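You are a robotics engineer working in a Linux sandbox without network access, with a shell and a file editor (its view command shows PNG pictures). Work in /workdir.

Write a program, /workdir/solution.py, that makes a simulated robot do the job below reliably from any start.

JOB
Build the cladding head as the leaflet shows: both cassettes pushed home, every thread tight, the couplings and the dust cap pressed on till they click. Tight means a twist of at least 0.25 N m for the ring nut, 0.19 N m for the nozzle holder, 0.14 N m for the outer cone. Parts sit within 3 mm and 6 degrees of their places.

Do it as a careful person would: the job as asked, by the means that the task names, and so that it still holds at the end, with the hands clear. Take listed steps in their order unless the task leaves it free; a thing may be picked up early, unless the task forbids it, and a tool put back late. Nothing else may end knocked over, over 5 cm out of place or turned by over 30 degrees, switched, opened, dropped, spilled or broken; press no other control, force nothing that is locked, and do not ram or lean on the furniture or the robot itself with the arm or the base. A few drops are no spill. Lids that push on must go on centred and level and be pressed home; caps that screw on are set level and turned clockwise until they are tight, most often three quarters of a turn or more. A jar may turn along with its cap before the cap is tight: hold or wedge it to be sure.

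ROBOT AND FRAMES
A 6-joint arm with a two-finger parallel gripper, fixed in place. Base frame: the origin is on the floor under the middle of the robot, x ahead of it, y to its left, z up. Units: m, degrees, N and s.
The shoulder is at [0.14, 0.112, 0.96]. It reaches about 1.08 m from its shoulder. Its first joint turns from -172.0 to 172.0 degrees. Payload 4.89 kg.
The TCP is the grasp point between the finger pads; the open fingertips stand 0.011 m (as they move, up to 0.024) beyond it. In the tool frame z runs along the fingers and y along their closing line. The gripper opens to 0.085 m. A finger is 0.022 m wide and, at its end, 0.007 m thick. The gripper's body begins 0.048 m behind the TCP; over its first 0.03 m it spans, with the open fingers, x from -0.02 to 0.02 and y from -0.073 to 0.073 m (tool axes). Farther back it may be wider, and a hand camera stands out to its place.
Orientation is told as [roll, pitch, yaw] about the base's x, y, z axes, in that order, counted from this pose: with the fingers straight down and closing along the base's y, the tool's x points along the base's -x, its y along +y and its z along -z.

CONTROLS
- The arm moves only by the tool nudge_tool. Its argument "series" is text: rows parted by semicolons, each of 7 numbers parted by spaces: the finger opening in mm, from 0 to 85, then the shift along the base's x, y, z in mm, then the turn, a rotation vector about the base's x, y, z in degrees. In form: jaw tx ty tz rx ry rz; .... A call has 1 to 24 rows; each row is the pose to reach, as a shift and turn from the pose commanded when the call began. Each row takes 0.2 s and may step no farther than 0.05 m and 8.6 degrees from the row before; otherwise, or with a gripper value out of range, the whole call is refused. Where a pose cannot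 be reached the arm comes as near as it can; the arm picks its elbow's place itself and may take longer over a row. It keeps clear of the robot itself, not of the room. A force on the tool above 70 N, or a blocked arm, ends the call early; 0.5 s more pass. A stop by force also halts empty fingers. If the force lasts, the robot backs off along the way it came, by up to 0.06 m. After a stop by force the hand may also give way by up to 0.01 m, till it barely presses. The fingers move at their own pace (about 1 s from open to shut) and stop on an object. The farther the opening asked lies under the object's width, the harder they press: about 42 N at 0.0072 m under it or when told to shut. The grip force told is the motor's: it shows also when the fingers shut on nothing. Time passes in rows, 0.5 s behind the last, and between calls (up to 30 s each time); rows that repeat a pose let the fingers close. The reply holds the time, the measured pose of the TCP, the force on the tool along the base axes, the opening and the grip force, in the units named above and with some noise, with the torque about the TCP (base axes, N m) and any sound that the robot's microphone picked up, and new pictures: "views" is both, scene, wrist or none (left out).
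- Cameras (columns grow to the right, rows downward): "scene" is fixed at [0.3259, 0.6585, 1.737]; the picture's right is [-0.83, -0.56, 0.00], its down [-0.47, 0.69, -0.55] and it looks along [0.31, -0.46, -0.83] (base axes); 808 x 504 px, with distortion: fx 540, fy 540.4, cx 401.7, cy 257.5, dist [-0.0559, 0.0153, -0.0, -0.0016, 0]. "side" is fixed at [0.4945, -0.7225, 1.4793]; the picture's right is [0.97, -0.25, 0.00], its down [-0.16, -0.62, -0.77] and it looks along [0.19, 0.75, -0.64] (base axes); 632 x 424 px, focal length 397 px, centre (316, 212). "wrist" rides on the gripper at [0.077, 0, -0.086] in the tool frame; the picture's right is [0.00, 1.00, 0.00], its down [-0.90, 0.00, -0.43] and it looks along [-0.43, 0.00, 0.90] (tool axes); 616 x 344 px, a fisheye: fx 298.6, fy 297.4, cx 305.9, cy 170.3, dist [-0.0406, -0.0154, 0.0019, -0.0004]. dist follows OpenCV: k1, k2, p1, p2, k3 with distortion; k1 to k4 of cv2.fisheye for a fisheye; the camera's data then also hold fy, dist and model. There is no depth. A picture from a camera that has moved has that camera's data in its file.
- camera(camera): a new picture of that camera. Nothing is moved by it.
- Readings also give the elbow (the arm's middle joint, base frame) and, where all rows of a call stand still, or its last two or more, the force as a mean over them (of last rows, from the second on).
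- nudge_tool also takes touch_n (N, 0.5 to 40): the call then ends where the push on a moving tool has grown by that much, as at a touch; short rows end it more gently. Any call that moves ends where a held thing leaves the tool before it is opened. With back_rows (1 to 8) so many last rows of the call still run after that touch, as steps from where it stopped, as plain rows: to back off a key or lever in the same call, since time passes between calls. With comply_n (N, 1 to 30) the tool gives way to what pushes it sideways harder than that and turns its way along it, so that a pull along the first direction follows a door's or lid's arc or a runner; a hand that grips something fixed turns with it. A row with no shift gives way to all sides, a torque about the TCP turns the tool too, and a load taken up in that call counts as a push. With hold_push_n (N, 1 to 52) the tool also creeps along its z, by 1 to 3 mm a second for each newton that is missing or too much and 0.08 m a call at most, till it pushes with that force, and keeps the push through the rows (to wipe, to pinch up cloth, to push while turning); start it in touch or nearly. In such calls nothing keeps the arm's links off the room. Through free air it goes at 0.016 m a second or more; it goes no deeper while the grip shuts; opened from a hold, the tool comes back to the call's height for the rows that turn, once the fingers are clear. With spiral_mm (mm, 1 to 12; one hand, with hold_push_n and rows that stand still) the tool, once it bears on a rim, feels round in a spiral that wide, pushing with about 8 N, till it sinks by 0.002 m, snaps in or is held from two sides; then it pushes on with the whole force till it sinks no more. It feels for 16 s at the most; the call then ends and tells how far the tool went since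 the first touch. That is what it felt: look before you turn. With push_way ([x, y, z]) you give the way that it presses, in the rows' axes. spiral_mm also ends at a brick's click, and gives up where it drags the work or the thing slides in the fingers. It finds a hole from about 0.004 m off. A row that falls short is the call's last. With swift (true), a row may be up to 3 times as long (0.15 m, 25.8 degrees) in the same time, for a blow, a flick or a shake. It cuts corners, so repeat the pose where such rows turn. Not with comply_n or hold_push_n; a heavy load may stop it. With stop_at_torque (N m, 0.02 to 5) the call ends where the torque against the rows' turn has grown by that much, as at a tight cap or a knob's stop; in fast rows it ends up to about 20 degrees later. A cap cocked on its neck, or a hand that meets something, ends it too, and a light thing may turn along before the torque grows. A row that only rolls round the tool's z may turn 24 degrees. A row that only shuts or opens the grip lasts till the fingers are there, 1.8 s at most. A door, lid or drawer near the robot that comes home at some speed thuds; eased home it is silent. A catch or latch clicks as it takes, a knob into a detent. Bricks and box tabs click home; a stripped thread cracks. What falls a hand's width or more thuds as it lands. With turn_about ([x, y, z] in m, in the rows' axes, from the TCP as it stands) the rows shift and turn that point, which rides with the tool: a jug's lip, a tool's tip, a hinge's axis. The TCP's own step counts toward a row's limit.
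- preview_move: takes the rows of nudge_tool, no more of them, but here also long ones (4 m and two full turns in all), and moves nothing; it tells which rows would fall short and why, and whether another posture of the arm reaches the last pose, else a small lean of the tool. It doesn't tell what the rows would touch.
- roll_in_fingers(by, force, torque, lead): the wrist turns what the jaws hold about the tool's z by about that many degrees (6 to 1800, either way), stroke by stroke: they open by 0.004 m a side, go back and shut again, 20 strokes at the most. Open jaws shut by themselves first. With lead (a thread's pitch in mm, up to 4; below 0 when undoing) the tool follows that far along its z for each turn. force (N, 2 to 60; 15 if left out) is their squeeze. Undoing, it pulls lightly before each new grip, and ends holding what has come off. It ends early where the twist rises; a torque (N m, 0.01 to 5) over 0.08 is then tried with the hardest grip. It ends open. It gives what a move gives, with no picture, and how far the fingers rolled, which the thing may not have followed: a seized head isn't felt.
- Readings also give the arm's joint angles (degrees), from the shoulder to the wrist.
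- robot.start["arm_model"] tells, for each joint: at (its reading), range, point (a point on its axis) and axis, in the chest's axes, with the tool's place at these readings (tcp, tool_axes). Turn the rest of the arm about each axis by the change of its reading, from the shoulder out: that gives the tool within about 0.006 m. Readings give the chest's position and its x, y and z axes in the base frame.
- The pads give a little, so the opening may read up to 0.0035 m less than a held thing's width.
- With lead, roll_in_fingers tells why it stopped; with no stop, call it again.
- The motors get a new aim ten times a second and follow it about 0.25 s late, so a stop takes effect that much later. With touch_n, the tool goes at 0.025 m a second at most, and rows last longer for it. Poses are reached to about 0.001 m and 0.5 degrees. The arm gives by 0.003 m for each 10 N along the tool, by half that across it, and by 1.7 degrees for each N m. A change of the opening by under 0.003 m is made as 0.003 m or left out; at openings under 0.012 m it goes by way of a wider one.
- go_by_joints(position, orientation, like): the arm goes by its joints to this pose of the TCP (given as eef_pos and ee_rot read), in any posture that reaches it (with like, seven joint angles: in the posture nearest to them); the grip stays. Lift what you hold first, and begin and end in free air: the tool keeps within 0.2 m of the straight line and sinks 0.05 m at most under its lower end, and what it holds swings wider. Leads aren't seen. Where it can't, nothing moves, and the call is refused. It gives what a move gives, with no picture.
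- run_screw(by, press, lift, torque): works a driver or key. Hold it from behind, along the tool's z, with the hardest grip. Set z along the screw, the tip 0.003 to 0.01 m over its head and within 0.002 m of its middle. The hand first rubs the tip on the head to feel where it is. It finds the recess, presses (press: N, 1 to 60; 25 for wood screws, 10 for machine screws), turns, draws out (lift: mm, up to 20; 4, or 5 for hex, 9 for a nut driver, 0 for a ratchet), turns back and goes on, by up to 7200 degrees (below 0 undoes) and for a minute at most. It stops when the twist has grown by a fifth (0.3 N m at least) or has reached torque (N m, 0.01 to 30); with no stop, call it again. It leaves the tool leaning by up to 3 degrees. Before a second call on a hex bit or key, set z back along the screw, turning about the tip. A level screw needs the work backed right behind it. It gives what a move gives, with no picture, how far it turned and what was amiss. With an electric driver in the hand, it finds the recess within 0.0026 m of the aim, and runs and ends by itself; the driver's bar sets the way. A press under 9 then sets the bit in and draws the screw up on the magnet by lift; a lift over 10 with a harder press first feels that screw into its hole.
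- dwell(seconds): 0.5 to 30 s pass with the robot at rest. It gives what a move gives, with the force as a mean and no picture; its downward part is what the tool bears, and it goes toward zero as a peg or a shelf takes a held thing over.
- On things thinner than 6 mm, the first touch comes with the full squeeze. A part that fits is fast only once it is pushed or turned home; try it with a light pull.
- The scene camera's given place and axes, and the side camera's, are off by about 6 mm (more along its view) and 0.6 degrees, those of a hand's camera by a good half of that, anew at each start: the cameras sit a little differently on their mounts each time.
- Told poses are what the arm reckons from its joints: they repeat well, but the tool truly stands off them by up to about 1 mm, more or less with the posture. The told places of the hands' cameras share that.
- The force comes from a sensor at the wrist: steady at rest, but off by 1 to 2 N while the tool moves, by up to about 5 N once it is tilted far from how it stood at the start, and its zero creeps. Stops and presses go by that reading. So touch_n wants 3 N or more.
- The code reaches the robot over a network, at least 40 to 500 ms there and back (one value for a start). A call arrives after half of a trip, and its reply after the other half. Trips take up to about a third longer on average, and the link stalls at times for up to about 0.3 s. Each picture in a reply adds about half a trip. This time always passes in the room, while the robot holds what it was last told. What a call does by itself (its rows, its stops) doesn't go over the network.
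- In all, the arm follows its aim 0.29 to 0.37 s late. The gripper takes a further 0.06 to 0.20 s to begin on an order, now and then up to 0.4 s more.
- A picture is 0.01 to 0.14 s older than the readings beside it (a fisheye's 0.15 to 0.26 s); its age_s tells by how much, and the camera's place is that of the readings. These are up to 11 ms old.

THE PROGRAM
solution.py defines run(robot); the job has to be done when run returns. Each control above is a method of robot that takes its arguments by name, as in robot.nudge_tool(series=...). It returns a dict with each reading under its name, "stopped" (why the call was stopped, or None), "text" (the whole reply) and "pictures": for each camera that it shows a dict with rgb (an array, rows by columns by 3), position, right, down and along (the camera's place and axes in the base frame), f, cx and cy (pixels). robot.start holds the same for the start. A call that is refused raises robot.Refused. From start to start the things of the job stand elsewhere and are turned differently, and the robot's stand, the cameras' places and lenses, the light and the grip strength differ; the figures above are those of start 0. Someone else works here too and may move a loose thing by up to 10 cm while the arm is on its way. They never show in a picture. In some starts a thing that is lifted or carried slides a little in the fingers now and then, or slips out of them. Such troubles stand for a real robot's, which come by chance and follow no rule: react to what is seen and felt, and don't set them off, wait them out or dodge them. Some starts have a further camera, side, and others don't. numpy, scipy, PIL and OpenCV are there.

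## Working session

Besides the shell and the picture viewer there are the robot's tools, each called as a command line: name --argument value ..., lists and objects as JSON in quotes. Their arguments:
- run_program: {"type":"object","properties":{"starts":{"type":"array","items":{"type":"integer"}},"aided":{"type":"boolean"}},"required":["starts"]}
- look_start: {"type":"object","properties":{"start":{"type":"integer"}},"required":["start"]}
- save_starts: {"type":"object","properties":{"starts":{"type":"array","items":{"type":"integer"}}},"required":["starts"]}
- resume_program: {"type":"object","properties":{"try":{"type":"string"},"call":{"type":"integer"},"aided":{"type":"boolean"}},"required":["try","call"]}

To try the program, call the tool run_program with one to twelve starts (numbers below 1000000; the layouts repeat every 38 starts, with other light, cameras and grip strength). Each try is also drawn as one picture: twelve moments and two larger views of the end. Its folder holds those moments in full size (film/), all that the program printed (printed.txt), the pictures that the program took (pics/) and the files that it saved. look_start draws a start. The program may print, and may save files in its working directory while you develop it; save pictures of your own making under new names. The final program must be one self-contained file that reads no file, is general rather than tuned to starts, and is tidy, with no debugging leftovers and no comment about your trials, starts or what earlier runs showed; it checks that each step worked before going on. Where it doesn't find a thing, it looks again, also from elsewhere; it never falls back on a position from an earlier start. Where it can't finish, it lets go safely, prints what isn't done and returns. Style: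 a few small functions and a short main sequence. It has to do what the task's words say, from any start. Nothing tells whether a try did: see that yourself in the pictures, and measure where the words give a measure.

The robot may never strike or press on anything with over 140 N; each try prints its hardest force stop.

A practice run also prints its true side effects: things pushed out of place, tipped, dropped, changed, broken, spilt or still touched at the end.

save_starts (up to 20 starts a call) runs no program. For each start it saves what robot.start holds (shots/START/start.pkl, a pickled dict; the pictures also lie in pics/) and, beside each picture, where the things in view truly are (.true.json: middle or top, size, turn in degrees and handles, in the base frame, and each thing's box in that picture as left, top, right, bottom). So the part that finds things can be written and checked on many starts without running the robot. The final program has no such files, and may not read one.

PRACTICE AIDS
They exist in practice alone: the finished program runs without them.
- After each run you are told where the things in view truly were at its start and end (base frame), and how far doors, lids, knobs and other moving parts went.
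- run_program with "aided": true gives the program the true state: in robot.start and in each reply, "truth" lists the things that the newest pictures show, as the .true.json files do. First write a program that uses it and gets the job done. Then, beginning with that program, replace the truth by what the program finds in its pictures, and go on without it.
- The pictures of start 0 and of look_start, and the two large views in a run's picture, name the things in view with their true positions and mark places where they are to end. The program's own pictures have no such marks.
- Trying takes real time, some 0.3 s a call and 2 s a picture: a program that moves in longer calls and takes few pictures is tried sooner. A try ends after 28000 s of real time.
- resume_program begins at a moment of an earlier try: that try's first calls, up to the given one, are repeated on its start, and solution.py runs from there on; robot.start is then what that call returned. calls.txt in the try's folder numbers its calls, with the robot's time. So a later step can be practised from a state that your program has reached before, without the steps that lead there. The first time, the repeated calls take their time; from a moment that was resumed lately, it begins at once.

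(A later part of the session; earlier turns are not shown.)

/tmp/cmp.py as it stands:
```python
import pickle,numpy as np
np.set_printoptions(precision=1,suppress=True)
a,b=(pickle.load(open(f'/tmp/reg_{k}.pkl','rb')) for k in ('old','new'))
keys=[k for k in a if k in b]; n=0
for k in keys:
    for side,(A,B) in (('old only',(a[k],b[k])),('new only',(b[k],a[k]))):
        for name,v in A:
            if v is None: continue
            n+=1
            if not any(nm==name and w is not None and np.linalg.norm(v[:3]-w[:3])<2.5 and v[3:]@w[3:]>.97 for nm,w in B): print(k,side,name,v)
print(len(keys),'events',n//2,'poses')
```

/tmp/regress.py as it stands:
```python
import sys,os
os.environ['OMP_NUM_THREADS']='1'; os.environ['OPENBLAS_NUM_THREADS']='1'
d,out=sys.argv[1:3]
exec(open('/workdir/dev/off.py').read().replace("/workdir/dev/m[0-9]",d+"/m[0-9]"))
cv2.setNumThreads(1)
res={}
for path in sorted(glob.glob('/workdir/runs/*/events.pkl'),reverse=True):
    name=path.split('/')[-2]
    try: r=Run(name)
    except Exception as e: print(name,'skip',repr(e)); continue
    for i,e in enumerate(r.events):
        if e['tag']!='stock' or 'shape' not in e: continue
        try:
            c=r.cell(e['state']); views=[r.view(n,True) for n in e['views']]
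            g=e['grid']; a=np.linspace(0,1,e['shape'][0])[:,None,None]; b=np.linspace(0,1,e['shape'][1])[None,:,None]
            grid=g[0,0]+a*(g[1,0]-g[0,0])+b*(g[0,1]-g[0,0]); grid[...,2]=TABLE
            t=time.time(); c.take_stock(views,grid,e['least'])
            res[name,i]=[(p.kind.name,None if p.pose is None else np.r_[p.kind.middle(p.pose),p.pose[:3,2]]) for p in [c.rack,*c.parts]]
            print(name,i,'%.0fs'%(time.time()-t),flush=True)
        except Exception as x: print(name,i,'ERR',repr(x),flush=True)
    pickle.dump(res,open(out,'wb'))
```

run_program --starts '[152007,190007,190000,190001,190003,190004]'

```text
start 152007: the program ran to its end; ended at 1245 s after 353 calls; force stops 0; side effects: none; picture: runs/046_start152007/film.png
truly, at the start (base frame, m): lens cassette middle [0.621, 0.451, 0.747], turned -120.0 degrees; window cassette middle [0.565, 0.16, 0.747], turned -42.0 degrees; insulator ring middle [0.481, 0.306, 0.745], turned 46.0 degrees; cooling jacket middle [0.832, 0.326, 0.751], turned -155.0 degrees; spacer ring middle [0.594, 0.604, 0.745], turned -178.0 degrees; jet carrier middle [0.796, 0.537, 0.755], turned 101.0 degrees; gas diffuser middle [0.676, 0.581, 0.745], turned 120.0 degrees; inner cone middle [0.688, 0.077, 0.758], turned -123.0 degrees; powder jet middle [0.805, -0.131, 0.764], turned 160.0 degrees; powder jet middle [0.6, -0.297, 0.764], turned -62.0 degrees; powder jet middle [0.786, 0.005, 0.764], turned -86.0 degrees; powder jet middle [0.81, -0.058, 0.764], turned 128.0 degrees; blue coupling middle [0.615, -0.176, 0.748], turned 19.0 degrees; red coupling middle [0.728, -0.333, 0.748], turned -79.0 degrees; green coupling middle [0.538, -0.007, 0.748], turned 95.0 degrees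; ring nut middle [0.57, 0.314, 0.747], turned 1.0 degrees
truly, at the end (base frame, m): lens cassette middle [0.701, 0.2, 0.765], turned -90.0 degrees; window cassette middle [0.702, 0.2, 0.789], turned -90.0 degrees; insulator ring middle [0.725, 0.2, 0.811], turned 31.0 degrees; cooling jacket middle [0.725, 0.2, 0.827], turned -95.0 degrees; spacer ring middle [0.725, 0.2, 0.843], turned 137.0 degrees; jet carrier middle [0.725, 0.2, 0.863], turned 90.0 degrees; gas diffuser middle [0.725, 0.2, 0.877], turned 90.0 degrees; inner cone middle [0.725, 0.2, 0.936], turned 163.0 degrees; powder jet middle [0.69, 0.165, 0.883], turned -140.0 degrees; powder jet middle [0.76, 0.165, 0.883], turned -63.0 degrees; powder jet middle [0.69, 0.235, 0.883], turned -116.0 degrees; powder jet middle [0.76, 0.235, 0.883], turned -173.0 degrees; blue coupling middle [0.705, 0.262, 0.813], turned 86.0 degrees; red coupling middle [0.745, 0.262, 0.813], turned 97.0 degrees; green coupling middle [0.725, 0.138, 0.813], turned -45.0 degrees; ring nut middle [0.725, 0.2, 0.889], turned -33.0 degrees
The cladding head is built.

start 190007: the program ran to its end; ended at 1403 s after 349 calls; force stops 0; side effects: none; picture: runs/046_start190007/film.png
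truly, at the start (base frame, m): lens cassette middle [0.621, 0.451, 0.747], turned -120.0 degrees; window cassette middle [0.565, 0.16, 0.747], turned -42.0 degrees; insulator ring middle [0.481, 0.306, 0.745], turned 46.0 degrees; cooling jacket middle [0.832, 0.326, 0.751], turned -155.0 degrees; spacer ring middle [0.594, 0.604, 0.745], turned -178.0 degrees; jet carrier middle [0.795, 0.537, 0.755], turned 101.0 degrees; gas diffuser middle [0.676, 0.582, 0.745], turned 120.0 degrees; inner cone middle [0.688, 0.077, 0.758], turned -123.0 degrees; powder jet middle [0.805, -0.13, 0.764], turned 160.0 degrees; powder jet middle [0.6, -0.297, 0.764], turned -62.0 degrees; powder jet middle [0.786, 0.005, 0.764], turned -86.0 degrees; powder jet middle [0.81, -0.058, 0.764], turned 128.0 degrees; blue coupling middle [0.615, -0.176, 0.748], turned 19.0 degrees; red coupling middle [0.728, -0.332, 0.748], turned -79.0 degrees; green coupling middle [0.538, -0.007, 0.748], turned 95.0 degrees; ring nut middle [0.57, 0.314, 0.747], turned 1.0 degrees
truly, at the end (base frame, m): lens cassette middle [0.702, 0.2, 0.765], turned -90.0 degrees; window cassette middle [0.702, 0.2, 0.789], turned -90.0 degrees; insulator ring middle [0.725, 0.2, 0.811], turned 31.0 degrees; cooling jacket middle [0.725, 0.2, 0.827], turned -94.0 degrees; spacer ring middle [0.725, 0.2, 0.843], turned 136.0 degrees; jet carrier middle [0.725, 0.2, 0.863], turned 90.0 degrees; gas diffuser middle [0.725, 0.2, 0.877], turned 90.0 degrees; inner cone middle [0.725, 0.2, 0.936], turned 157.0 degrees; powder jet middle [0.69, 0.165, 0.883], turned -141.0 degrees; powder jet middle [0.69, 0.235, 0.883], turned -62.0 degrees; powder jet middle [0.76, 0.235, 0.883], turned -27.0 degrees; powder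 jet middle [0.76, 0.165, 0.883], turned 97.0 degrees; blue coupling middle [0.705, 0.263, 0.813], turned 99.0 degrees; red coupling middle [0.745, 0.262, 0.813], turned 93.0 degrees; green coupling middle [0.725, 0.138, 0.813], turned -47.0 degrees; ring nut middle [0.725, 0.2, 0.889], turned -36.0 degrees
The cladding head is built.

start 190000: the program ran to its end; ended at 1420 s after 409 calls; force stops 0; side effects: none; picture: runs/046_start190000/film.png
truly, at the start (base frame, m): lens cassette middle [0.7, 0.108, 0.747], turned 117.0 degrees; window cassette middle [0.652, -0.073, 0.747], turned 95.0 degrees; insulator ring middle [0.611, 0.493, 0.745], turned 137.0 degrees; cooling jacket middle [0.884, 0.306, 0.751], turned 43.0 degrees; spacer ring middle [0.65, 0.216, 0.745], turned -90.0 degrees; jet carrier middle [0.822, 0.565, 0.755], turned 86.0 degrees; gas diffuser middle [0.795, 0.409, 0.745], turned -98.0 degrees; inner cone middle [0.844, 0.031, 0.758], turned 54.0 degrees; powder jet middle [0.927, 0.045, 0.764], turned -91.0 degrees; powder jet middle [0.936, -0.226, 0.764], turned -65.0 degrees; powder jet middle [0.707, 0.008, 0.764], turned 55.0 degrees; powder jet middle [0.638, -0.178, 0.764], turned -5.0 degrees; blue coupling middle [0.63, -0.019, 0.748], turned 6.0 degrees; red coupling middle [0.672, -0.369, 0.748], turned -24.0 degrees; green coupling middle [0.588, -0.155, 0.748], turned -94.0 degrees; ring nut middle [0.908, 0.172, 0.747], turned -82.0 degrees
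truly, at the end (base frame, m): lens cassette middle [0.802, 0.15, 0.765], turned -90.0 degrees; window cassette middle [0.802, 0.15, 0.789], turned -90.0 degrees; insulator ring middle [0.825, 0.15, 0.811], turned 62.0 degrees; cooling jacket middle [0.825, 0.15, 0.827], turned -138.0 degrees; spacer ring middle [0.825, 0.15, 0.843], turned -86.0 degrees; jet carrier middle [0.825, 0.15, 0.863], turned 90.0 degrees; gas diffuser middle [0.825, 0.15, 0.877], turned -113.0 degrees; powder jet middle [0.79, 0.185, 0.883], turned -136.0 degrees; powder jet middle [0.791, 0.116, 0.883], turned 56.0 degrees; powder jet middle [0.86, 0.115, 0.883], turned 26.0 degrees; powder jet middle [0.86, 0.185, 0.883], turned 71.0 degrees; blue coupling middle [0.805, 0.212, 0.813], turned 93.0 degrees; red coupling middle [0.845, 0.212, 0.813], turned 104.0 degrees; green coupling middle [0.825, 0.088, 0.813], turned -73.0 degrees; ring nut middle [0.825, 0.15, 0.889], turned -67.0 degrees; nozzle holder middle [0.825, 0.15, 0.912], turned 146.0 degrees
The cladding head is built.

start 190001: the program ran to its end; ended at 1329 s after 363 calls; force stops 0; side effects: none; picture: runs/046_start190001/film.png
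truly, at the start (base frame, m): lens cassette middle [0.603, -0.181, 0.747], turned -7.0 degrees; window cassette middle [0.627, -0.59, 0.747], turned -69.0 degrees; insulator ring middle [0.673, -0.104, 0.745], turned 172.0 degrees; cooling jacket middle [0.748, -0.159, 0.751], turned -169.0 degrees; spacer ring middle [0.892, -0.258, 0.745], turned 12.0 degrees; jet carrier middle [0.956, -0.051, 0.755], turned -21.0 degrees; gas diffuser middle [0.721, -0.487, 0.745], turned -90.0 degrees; inner cone middle [0.555, -0.493, 0.758], turned -24.0 degrees; powder jet middle [0.566, -0.695, 0.764], turned 136.0 degrees; powder jet middle [0.468, -0.399, 0.764], turned 107.0 degrees; powder jet middle [0.502, -0.471, 0.764], turned 13.0 degrees; powder jet middle [0.445, -0.36, 0.764], turned 152.0 degrees; blue coupling middle [0.538, -0.756, 0.748], turned -41.0 degrees; red coupling middle [0.523, -0.605, 0.748], turned 167.0 degrees; green coupling middle [0.348, -0.509, 0.748], turned -99.0 degrees; ring nut middle [0.805, -0.33, 0.747], turned -32.0 degrees
truly, at the end (base frame, m): lens cassette middle [0.637, -0.355, 0.765], turned -135.0 degrees; window cassette middle [0.637, -0.355, 0.789], turned -135.0 degrees; insulator ring middle [0.654, -0.371, 0.811], turned 127.0 degrees; cooling jacket middle [0.654, -0.371, 0.827], turned 161.0 degrees; spacer ring middle [0.655, -0.371, 0.843], turned -3.0 degrees; jet carrier middle [0.654, -0.371, 0.863], turned -45.0 degrees; gas diffuser middle [0.655, -0.371, 0.877], turned -61.0 degrees; powder jet middle [0.605, -0.371, 0.883], turned -163.0 degrees; powder jet middle [0.655, -0.42, 0.883], turned 77.0 degrees; powder jet middle [0.654, -0.322, 0.883], turned -16.0 degrees; powder jet middle [0.703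, -0.371, 0.883], turned -147.0 degrees; blue coupling middle [0.684, -0.313, 0.813], turned 44.0 degrees; red coupling middle [0.712, -0.342, 0.813], turned 129.0 degrees; green coupling middle [0.61, -0.415, 0.813], turned -106.0 degrees; ring nut middle [0.654, -0.371, 0.889], turned -71.0 degrees; nozzle holder middle [0.654, -0.371, 0.912], turned -120.0 degrees
The cladding head is built.

start 190003: the program ran to its end; ended at 1327 s after 383 calls; force stops 0; side effects: none; picture: runs/046_start190003/film.png
truly, at the start (base frame, m): lens cassette middle [0.648, -0.197, 0.747], turned 4.0 degrees; window cassette middle [0.485, -0.483, 0.747], turned 55.0 degrees; insulator ring middle [0.355, -0.336, 0.745], turned -127.0 degrees; cooling jacket middle [0.41, -0.244, 0.751], turned 37.0 degrees; spacer ring middle [0.524, -0.364, 0.745], turned 115.0 degrees; jet carrier middle [0.684, -0.396, 0.755], turned -87.0 degrees; gas diffuser middle [0.533, -0.214, 0.745], turned -50.0 degrees; inner cone middle [0.253, -0.816, 0.758], turned -146.0 degrees; powder jet middle [0.397, -0.715, 0.764], turned 114.0 degrees; powder jet middle [0.222, -0.886, 0.764], turned 59.0 degrees; powder jet middle [0.29, -0.533, 0.764], turned 68.0 degrees; powder jet middle [0.118, -0.654, 0.764], turned 140.0 degrees; blue coupling middle [0.25, -0.572, 0.748], turned 143.0 degrees; red coupling middle [-0.004, -0.694, 0.748], turned -149.0 degrees; green coupling middle [0.267, -0.864, 0.748], turned -112.0 degrees; ring nut middle [0.189, -0.47, 0.747], turned -159.0 degrees
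truly, at the end (base frame, m): lens cassette middle [0.354, -0.566, 0.765], turned -135.0 degrees; window cassette middle [0.355, -0.566, 0.789], turned -135.0 degrees; insulator ring middle [0.371, -0.583, 0.811], turned -143.0 degrees; cooling jacket middle [0.371, -0.583, 0.827], turned 23.0 degrees; spacer ring middle [0.371, -0.583, 0.843], turned 85.0 degrees; jet carrier middle [0.371, -0.583, 0.863], turned -45.0 degrees; gas diffuser middle [0.371, -0.583, 0.877], turned -80.0 degrees; powder jet middle [0.371, -0.534, 0.883], turned 53.0 degrees; powder jet middle [0.322, -0.583, 0.883], turned 147.0 degrees; powder jet middle [0.371, -0.633, 0.883], turned 67.0 degrees; powder jet middle [0.421, -0.583, 0.883], turned -129.0 degrees; blue coupling middle [0.401, -0.526, 0.813], turned 105.0 degrees; red coupling middle [0.429, -0.554, 0.812], turned -171.0 degrees; green coupling middle [0.328, -0.628, 0.813], turned -110.0 degrees; ring nut middle [0.371, -0.583, 0.889], turned -173.0 degrees; nozzle holder middle [0.371, -0.583, 0.912], turned 25.0 degrees
The cladding head is built.

start 190004: the program ran to its end; ended at 1271 s after 359 calls; force stops 0; side effects: none; picture: runs/046_start190004/film.png
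truly, at the start (base frame, m): lens cassette middle [0.673, 0.305, 0.747], turned 158.0 degrees; window cassette middle [0.877, 0.118, 0.747], turned -4.0 degrees; insulator ring middle [0.659, 0.524, 0.745], turned 3.0 degrees; cooling jacket middle [0.875, 0.297, 0.751], turned 48.0 degrees; spacer ring middle [0.646, 0.626, 0.745], turned 172.0 degrees; jet carrier middle [0.625, 0.748, 0.755], turned -24.0 degrees; gas diffuser middle [0.857, 0.441, 0.745], turned -16.0 degrees; inner cone middle [0.64, 0.046, 0.772], turned -24.0 degrees; powder jet middle [0.605, -0.048, 0.764], turned -22.0 degrees; powder jet middle [0.994, 0.061, 0.764], turned -104.0 degrees; powder jet middle [0.693, 0.185, 0.764], turned 81.0 degrees; powder jet middle [0.619, -0.141, 0.764], turned 27.0 degrees; blue coupling middle [0.906, 0.202, 0.748], turned 63.0 degrees; red coupling middle [0.823, 0.116, 0.748], turned -97.0 degrees; green coupling middle [0.661, -0.006, 0.748], turned -161.0 degrees; ring nut middle [0.7, 0.133, 0.747], turned 114.0 degrees
truly, at the end (base frame, m): lens cassette middle [0.752, 0.3, 0.765], turned -90.0 degrees; window cassette middle [0.752, 0.3, 0.789], turned -90.0 degrees; insulator ring middle [0.775, 0.3, 0.811], turned -12.0 degrees; cooling jacket middle [0.775, 0.3, 0.827], turned 63.0 degrees; spacer ring middle [0.775, 0.3, 0.843], turned 142.0 degrees; jet carrier middle [0.775, 0.3, 0.863], turned -90.0 degrees; gas diffuser middle [0.775, 0.3, 0.877], turned -30.0 degrees; inner cone middle [0.775, 0.3, 0.936], turned 0.0 degrees; powder jet middle [0.74, 0.335, 0.883], turned -52.0 degrees; powder jet middle [0.74, 0.265, 0.883], turned -59.0 degrees; powder jet middle [0.81, 0.334, 0.883], turned 126.0 degrees; powder jet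 middle [0.809, 0.265, 0.883], turned 13.0 degrees; blue coupling middle [0.755, 0.362, 0.813], turned 116.0 degrees; red coupling middle [0.795, 0.362, 0.813], turned 104.0 degrees; green coupling middle [0.775, 0.238, 0.813], turned -63.0 degrees; ring nut middle [0.775, 0.3, 0.889], turned 139.0 degrees
The cladding head is built.
```

```bash
cd /workdir && python3 /tmp/cmp.py | grep -v 031_start31 | tail -n 22; pkill -f regress.py; cat > /tmp/ends.py <<'E'
import sys,glob,json,cv2,numpy as np,os
ims=[]
for d in sorted(sum((glob.glob(f'/workdir/runs/{p}') for p in sys.argv[1:]),[])):
    im=cv2.imread(d+'/film.png')[600:,640:]
    im=im[90:400,130:510].copy(); cv2.putText(im,d.split('/')[-1],(4,16),0,.55,(0,0,255),2); ims.append(im)
while len(ims)%3: ims.append(ims[0]*0)
cv2.imwrite('/workdir/v/ends.png',np.vstack([np.hstack(ims[i:i+3]) for i in range(0,len(ims),3)]))
E
python3 /tmp/ends.py '046_*'; ls runs/046_start190004/film; ls runs/046_start190004/pics | tail -n 6
```

```text
('045_start152007', 12) new only insulator ring [480.8 305.8 745.    0.   -0.    1. ]
('045_start152007', 68) new only insulator ring [481.  305.4 745.    0.   -0.    1. ]
('045_start152007', 84) new only insulator ring [481.  305.8 745.    0.   -0.    1. ]
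('045_start152007', 100) old only insulator ring [1061.4  825.8  764.5   -0.    -0.     1. ]
('045_start152007', 100) new only insulator ring [480.7 305.3 745.    0.   -0.    1. ]
('036_start66', 229) old only rack [ 825.2 -129.8  750.     0.    -0.     1. ]
('036_start66', 229) new only rack [ 825.6 -112.5  750.    -0.     0.     1. ]
('034_start45', 12) new only insulator ring [480.7 305.5 745.   -0.    0.    1. ]
('031_start10', 216) old only jet carrier [852.8 600.4 767.8   0.    0.    1. ]
('031_start10', 216) new only jet carrier [848.7 597.7 774.2  -0.    0.    1. ]
400 events 7825 poses
00_0s.png
01_38s.png
02_94s.png
03_141s.png
04_202s.png
05_253s.png
06_355s.png
07_443s.png
08_670s.png
09_1029s.png
10_1141s.png
11_1271s.png
393_wrist.json
393_wrist.png
399_wrist.json
399_wrist.png
409_wrist.json
409_wrist.png
```

View /workdir/runs/046_start190007/film.png

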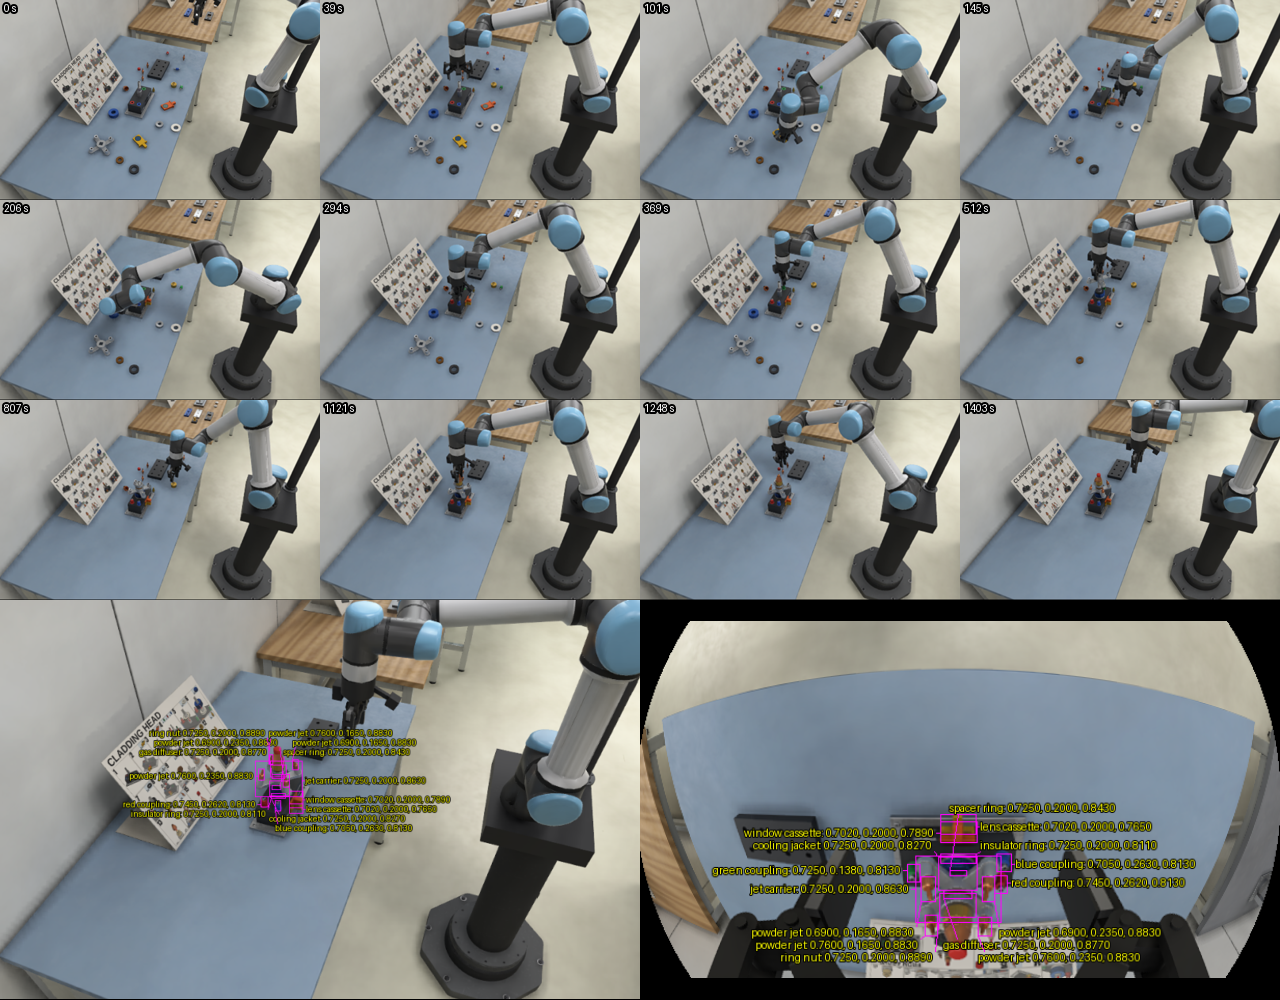

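run_program --starts '[190006,190008,190010,190011,190013,190014]'

```text
start 190006: the program ran to its end; ended at 1341 s after 378 calls; force stops 0; side effects: none; picture: runs/047_start190006/film.png
truly, at the start (base frame, m): lens cassette middle [0.818, 0.44, 0.747], turned 58.0 degrees; window cassette middle [0.603, 0.396, 0.747], turned -51.0 degrees; insulator ring middle [0.625, 0.231, 0.745], turned 23.0 degrees; cooling jacket middle [0.891, 0.255, 0.751], turned -120.0 degrees; spacer ring middle [0.559, 0.712, 0.745], turned -6.0 degrees; jet carrier middle [0.695, 0.62, 0.755], turned -3.0 degrees; gas diffuser middle [0.875, 0.351, 0.745], turned -106.0 degrees; inner cone middle [0.675, -0.004, 0.758], turned 13.0 degrees; powder jet middle [0.539, -0.115, 0.764], turned -11.0 degrees; powder jet middle [0.921, 0.116, 0.764], turned 7.0 degrees; powder jet middle [0.998, -0.098, 0.764], turned -63.0 degrees; powder jet middle [0.578, 0.027, 0.764], turned -165.0 degrees; blue coupling middle [0.722, 0.148, 0.748], turned 88.0 degrees; red coupling middle [0.71, 0.239, 0.75], turned 143.0 degrees; green coupling middle [0.555, 0.156, 0.748], turned -71.0 degrees; ring nut middle [0.592, 0.576, 0.747], turned -108.0 degrees
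truly, at the end (base frame, m): lens cassette middle [0.752, 0.3, 0.765], turned -90.0 degrees; window cassette middle [0.752, 0.3, 0.789], turned -90.0 degrees; insulator ring middle [0.775, 0.301, 0.811], turned -22.0 degrees; cooling jacket middle [0.774, 0.3, 0.827], turned -89.0 degrees; spacer ring middle [0.775, 0.301, 0.843], turned -36.0 degrees; jet carrier middle [0.775, 0.301, 0.863], turned 0.0 degrees; gas diffuser middle [0.775, 0.301, 0.877], turned -61.0 degrees; inner cone middle [0.775, 0.3, 0.936], turned 38.0 degrees; powder jet middle [0.81, 0.336, 0.883], turned 65.0 degrees; powder jet middle [0.81, 0.265, 0.883], turned 23.0 degrees; powder jet middle [0.74, 0.266, 0.883], turned -5.0 degrees; powder jet middle [0.74, 0.336, 0.883], turned 166.0 degrees; blue coupling middle [0.755, 0.363, 0.813], turned 108.0 degrees; red coupling middle [0.795, 0.362, 0.813], turned 95.0 degrees; green coupling middle [0.775, 0.239, 0.813], turned -50.0 degrees; ring nut middle [0.775, 0.3, 0.889], turned -160.0 degrees
The cladding head is built.

start 190008: the program ran to its end; ended at 1337 s after 372 calls; force stops 0; side effects: none; picture: runs/047_start190008/film.png
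truly, at the start (base frame, m): lens cassette middle [0.48, 0.386, 0.747], turned 149.0 degrees; window cassette middle [0.532, -0.036, 0.747], turned 83.0 degrees; insulator ring middle [0.464, 0.568, 0.745], turned -163.0 degrees; cooling jacket middle [0.631, 0.451, 0.751], turned -53.0 degrees; spacer ring middle [0.633, 0.712, 0.745], turned 102.0 degrees; jet carrier middle [0.646, 0.61, 0.755], turned 86.0 degrees; gas diffuser middle [0.588, 0.332, 0.745], turned 1.0 degrees; inner cone middle [0.748, -0.17, 0.758], turned 67.0 degrees; powder jet middle [0.814, 0.08, 0.764], turned -4.0 degrees; powder jet middle [0.571, 0.09, 0.764], turned 52.0 degrees; powder jet middle [0.515, -0.172, 0.764], turned -87.0 degrees; powder jet middle [0.7, -0.221, 0.764], turned -85.0 degrees; blue coupling middle [0.697, 0.119, 0.748], turned 178.0 degrees; red coupling middle [0.769, 0.13, 0.748], turned 58.0 degrees; green coupling middle [0.468, -0.107, 0.748], turned -79.0 degrees; ring nut middle [0.521, 0.276, 0.747], turned 4.0 degrees
truly, at the end (base frame, m): lens cassette middle [0.652, 0.3, 0.765], turned -90.0 degrees; window cassette middle [0.652, 0.3, 0.789], turned -90.0 degrees; insulator ring middle [0.675, 0.301, 0.811], turned 168.0 degrees; cooling jacket middle [0.674, 0.3, 0.827], turned -67.0 degrees; spacer ring middle [0.675, 0.3, 0.843], turned 72.0 degrees; jet carrier middle [0.675, 0.301, 0.863], turned 90.0 degrees; gas diffuser middle [0.675, 0.3, 0.877], turned -134.0 degrees; inner cone middle [0.675, 0.3, 0.936], turned 107.0 degrees; powder jet middle [0.71, 0.335, 0.883], turned 41.0 degrees; powder jet middle [0.71, 0.266, 0.883], turned 7.0 degrees; powder jet middle [0.641, 0.265, 0.883], turned -12.0 degrees; powder jet middle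 [0.64, 0.335, 0.883], turned -101.0 degrees; blue coupling middle [0.655, 0.362, 0.813], turned -30.0 degrees; red coupling middle [0.695, 0.362, 0.813], turned -34.0 degrees; green coupling middle [0.675, 0.238, 0.813], turned -31.0 degrees; ring nut middle [0.675, 0.3, 0.889], turned -17.0 degrees
The cladding head is built.

start 190010: the program ran to its end; ended at 1245 s after 359 calls; force stops 0; side effects: none; picture: runs/047_start190010/film.png
truly, at the start (base frame, m): lens cassette middle [0.447, 0.281, 0.747], turned -15.0 degrees; window cassette middle [0.525, 0.143, 0.747], turned -153.0 degrees; insulator ring middle [0.555, 0.651, 0.745], turned 168.0 degrees; cooling jacket middle [0.592, 0.427, 0.751], turned -113.0 degrees; spacer ring middle [0.567, 0.542, 0.745], turned 55.0 degrees; jet carrier middle [0.693, 0.687, 0.755], turned 13.0 degrees; gas diffuser middle [0.723, 0.56, 0.745], turned 58.0 degrees; inner cone middle [0.75, 0.207, 0.758], turned 162.0 degrees; powder jet middle [0.865, 0.051, 0.764], turned 137.0 degrees; powder jet middle [0.541, -0.115, 0.764], turned -142.0 degrees; powder jet middle [0.645, 0.201, 0.764], turned 80.0 degrees; powder jet middle [0.653, 0.151, 0.764], turned 41.0 degrees; blue coupling middle [0.854, 0.1, 0.748], turned 3.0 degrees; red coupling middle [0.783, 0.143, 0.748], turned 74.0 degrees; green coupling middle [0.549, -0.024, 0.748], turned -151.0 degrees; ring nut middle [0.766, 0.397, 0.747], turned -13.0 degrees
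truly, at the end (base frame, m): lens cassette middle [0.651, 0.35, 0.765], turned -90.0 degrees; window cassette middle [0.652, 0.35, 0.789], turned -90.0 degrees; insulator ring middle [0.675, 0.35, 0.811], turned -176.0 degrees; cooling jacket middle [0.675, 0.35, 0.827], turned 97.0 degrees; spacer ring middle [0.674, 0.35, 0.843], turned 40.0 degrees; jet carrier middle [0.675, 0.35, 0.863], turned 0.0 degrees; gas diffuser middle [0.675, 0.351, 0.877], turned 42.0 degrees; inner cone middle [0.675, 0.35, 0.936], turned 176.0 degrees; powder jet middle [0.709, 0.315, 0.883], turned 91.0 degrees; powder jet middle [0.64, 0.316, 0.883], turned -66.0 degrees; powder jet middle [0.639, 0.385, 0.883], turned 35.0 degrees; powder jet middle [0.709, 0.385, 0.883], turned 87.0 degrees; blue coupling middle [0.655, 0.412, 0.813], turned 95.0 degrees; red coupling middle [0.695, 0.413, 0.813], turned 102.0 degrees; green coupling middle [0.675, 0.288, 0.813], turned -33.0 degrees; ring nut middle [0.675, 0.35, 0.889], turned 31.0 degrees
The cladding head is built.

start 190011: the program ran to its end; ended at 1355 s after 378 calls; force stops 0; side effects: none; picture: runs/047_start190011/film.png
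truly, at the start (base frame, m): lens cassette middle [0.851, 0.563, 0.747], turned 153.0 degrees; window cassette middle [0.53, 0.335, 0.747], turned 125.0 degrees; insulator ring middle [0.62, 0.558, 0.745], turned 66.0 degrees; cooling jacket middle [0.644, 0.337, 0.751], turned -117.0 degrees; spacer ring middle [0.763, 0.628, 0.745], turned 19.0 degrees; jet carrier middle [0.827, 0.385, 0.755], turned -174.0 degrees; gas diffuser middle [0.593, 0.725, 0.745], turned -45.0 degrees; inner cone middle [0.883, 0.097, 0.758], turned 83.0 degrees; powder jet middle [0.614, 0.092, 0.764], turned 167.0 degrees; powder jet middle [0.847, -0.145, 0.764], turned 61.0 degrees; powder jet middle [0.833, 0.043, 0.764], turned 148.0 degrees; powder jet middle [0.818, 0.238, 0.764], turned -118.0 degrees; blue coupling middle [0.669, 0.085, 0.748], turned 98.0 degrees; red coupling middle [0.529, 0.015, 0.748], turned -107.0 degrees; green coupling middle [0.597, 0.038, 0.748], turned 20.0 degrees; ring nut middle [0.692, 0.447, 0.747], turned -24.0 degrees
truly, at the end (base frame, m): lens cassette middle [0.702, 0.25, 0.765], turned -90.0 degrees; window cassette middle [0.701, 0.25, 0.789], turned -90.0 degrees; insulator ring middle [0.725, 0.25, 0.811], turned 66.0 degrees; cooling jacket middle [0.725, 0.25, 0.827], turned 93.0 degrees; spacer ring middle [0.725, 0.25, 0.843], turned 6.0 degrees; jet carrier middle [0.725, 0.25, 0.863], turned 180.0 degrees; gas diffuser middle [0.725, 0.25, 0.877], turned -76.0 degrees; inner cone middle [0.725, 0.25, 0.936], turned 97.0 degrees; powder jet middle [0.76, 0.285, 0.883], turned -148.0 degrees; powder jet middle [0.691, 0.216, 0.883], turned 124.0 degrees; powder jet middle [0.69, 0.285, 0.883], turned 102.0 degrees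; powder jet middle [0.76, 0.216, 0.883], turned -177.0 degrees; blue coupling middle [0.705, 0.312, 0.813], turned 89.0 degrees; red coupling middle [0.745, 0.312, 0.813], turned 89.0 degrees; green coupling middle [0.725, 0.188, 0.813], turned -45.0 degrees; ring nut middle [0.725, 0.25, 0.889], turned -60.0 degrees
The cladding head is built.

start 190013: the program ran to its end; ended at 1465 s after 408 calls; force stops 0; side effects: none; picture: runs/047_start190013/film.png
truly, at the start (base frame, m): lens cassette middle [0.901, 0.255, 0.747], turned 109.0 degrees; window cassette middle [0.648, 0.223, 0.747], turned 17.0 degrees; insulator ring middle [0.671, 0.781, 0.745], turned 155.0 degrees; cooling jacket middle [0.764, 0.405, 0.751], turned -122.0 degrees; spacer ring middle [0.804, 0.505, 0.745], turned -77.0 degrees; jet carrier middle [0.671, 0.579, 0.755], turned 21.0 degrees; gas diffuser middle [0.908, 0.48, 0.745], turned -171.0 degrees; inner cone middle [0.641, -0.203, 0.758], turned 94.0 degrees; powder jet middle [0.937, -0.07, 0.764], turned 111.0 degrees; powder jet middle [0.693, -0.049, 0.764], turned 175.0 degrees; powder jet middle [0.708, -0.197, 0.764], turned -101.0 degrees; powder jet middle [0.65, -0.071, 0.764], turned 115.0 degrees; blue coupling middle [0.944, 0.013, 0.748], turned 178.0 degrees; red coupling middle [0.879, 0.0, 0.748], turned -148.0 degrees; green coupling middle [0.699, 0.044, 0.748], turned 145.0 degrees; ring nut middle [0.871, 0.072, 0.747], turned -137.0 degrees
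truly, at the end (base frame, m): lens cassette middle [0.752, 0.25, 0.765], turned -90.0 degrees; window cassette middle [0.752, 0.25, 0.789], turned -90.0 degrees; insulator ring middle [0.775, 0.25, 0.811], turned -160.0 degrees; cooling jacket middle [0.775, 0.25, 0.827], turned 88.0 degrees; spacer ring middle [0.775, 0.25, 0.843], turned -108.0 degrees; jet carrier middle [0.775, 0.25, 0.863], turned 0.0 degrees; gas diffuser middle [0.776, 0.25, 0.877], turned -156.0 degrees; inner cone middle [0.775, 0.25, 0.936], turned 138.0 degrees; powder jet middle [0.74, 0.215, 0.883], turned 170.0 degrees; powder jet middle [0.74, 0.285, 0.883], turned 146.0 degrees; powder jet middle [0.81, 0.215, 0.883], turned -117.0 degrees; powder jet middle [0.81, 0.284, 0.883], turned 173.0 degrees; blue coupling middle [0.755, 0.312, 0.813], turned 62.0 degrees; red coupling middle [0.795, 0.312, 0.813], turned 95.0 degrees; green coupling middle [0.775, 0.188, 0.813], turned -60.0 degrees; ring nut middle [0.775, 0.25, 0.889], turned -146.0 degrees
The cladding head is built.

start 190014: the program ran to its end; ended at 1426 s after 417 calls; force stops 0; side effects: none; picture: runs/047_start190014/film.png
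truly, at the start (base frame, m): lens cassette middle [0.643, 0.219, 0.747], turned -165.0 degrees; window cassette middle [0.597, 0.354, 0.747], turned -159.0 degrees; insulator ring middle [0.933, 0.441, 0.745], turned -168.0 degrees; cooling jacket middle [0.894, 0.295, 0.751], turned -152.0 degrees; spacer ring middle [0.748, 0.388, 0.745], turned 9.0 degrees; jet carrier middle [0.795, 0.579, 0.755], turned 60.0 degrees; gas diffuser middle [0.679, 0.386, 0.745], turned 4.0 degrees; inner cone middle [0.761, -0.212, 0.758], turned -29.0 degrees; powder jet middle [0.54, 0.158, 0.764], turned -50.0 degrees; powder jet middle [0.625, -0.082, 0.764], turned -15.0 degrees; powder jet middle [0.726, -0.108, 0.764], turned 25.0 degrees; powder jet middle [0.837, -0.002, 0.769], turned 35.0 degrees; blue coupling middle [0.657, -0.028, 0.748], turned 126.0 degrees; red coupling middle [0.772, 0.085, 0.748], turned 140.0 degrees; green coupling middle [0.823, -0.204, 0.748], turned 0.0 degrees; ring nut middle [0.636, 0.6, 0.747], turned 156.0 degrees
truly, at the end (base frame, m): lens cassette middle [0.752, 0.25, 0.765], turned -90.0 degrees; window cassette middle [0.752, 0.25, 0.789], turned -90.0 degrees; insulator ring middle [0.775, 0.25, 0.811], turned -6.0 degrees; cooling jacket middle [0.775, 0.25, 0.827], turned -122.0 degrees; spacer ring middle [0.775, 0.25, 0.843], turned -50.0 degrees; jet carrier middle [0.775, 0.25, 0.863], turned 0.0 degrees; gas diffuser middle [0.775, 0.25, 0.877], turned 4.0 degrees; inner cone middle [0.775, 0.25, 0.936], turned 11.0 degrees; powder jet middle [0.81, 0.284, 0.883], turned -11.0 degrees; powder jet middle [0.741, 0.285, 0.883], turned -46.0 degrees; powder jet middle [0.81, 0.215, 0.883], turned -4.0 degrees;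 powder jet middle [0.74, 0.215, 0.883], turned 97.0 degrees; blue coupling middle [0.755, 0.312, 0.812], turned 124.0 degrees; red coupling middle [0.795, 0.312, 0.813], turned 103.0 degrees; green coupling middle [0.775, 0.188, 0.813], turned -72.0 degrees; ring nut middle [0.775, 0.25, 0.889], turned 119.0 degrees
The cladding head is built.
```

```bash
cd /workdir && cat > /tmp/ends.py <<'E'
import sys,glob,json,cv2,numpy as np,os
ims=[]
for d in sorted(sum((glob.glob(f'/workdir/runs/{p}') for p in sys.argv[1:]),[])):
    f=sorted(glob.glob(d+'/film/*.png'))[-1]; im=cv2.imread(f); a=cv2.imread(sorted(glob.glob(d+'/film/*.png'))[0])
    big=cv2.imread(d+'/film.png')[600:,:640]
    m=((big[...,0]>200)&(big[...,2]>200)&(big[...,1]<90)); ys,xs=np.nonzero(m)
    s=im.shape[1]/640; cx,cy=(xs.min()+xs.max())/2*s,((ys.min()+ys.max())/2-8)*s; h=int(max(ys.max()-ys.min()+40,90)*s/2)
    c=cv2.getRectSubPix(im,(2*h,2*h),(float(cx),float(cy))); c=cv2.resize(c,(300,300),interpolation=cv2.INTER_CUBIC)
    c=np.clip(c*1.3,0,255).astype(np.uint8); cv2.putText(c,d.split('start')[-1],(4,16),0,.55,(0,255,255),2); ims.append(c)
while len(ims)%6: ims.append(ims[0]*0)
cv2.imwrite('/workdir/v/ends.png',np.vstack([np.hstack(ims[i:i+6]) for i in range(0,len(ims),6)]))
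E
python3 /tmp/ends.py '046_*' '047_*'
```

```text
(no output)
```

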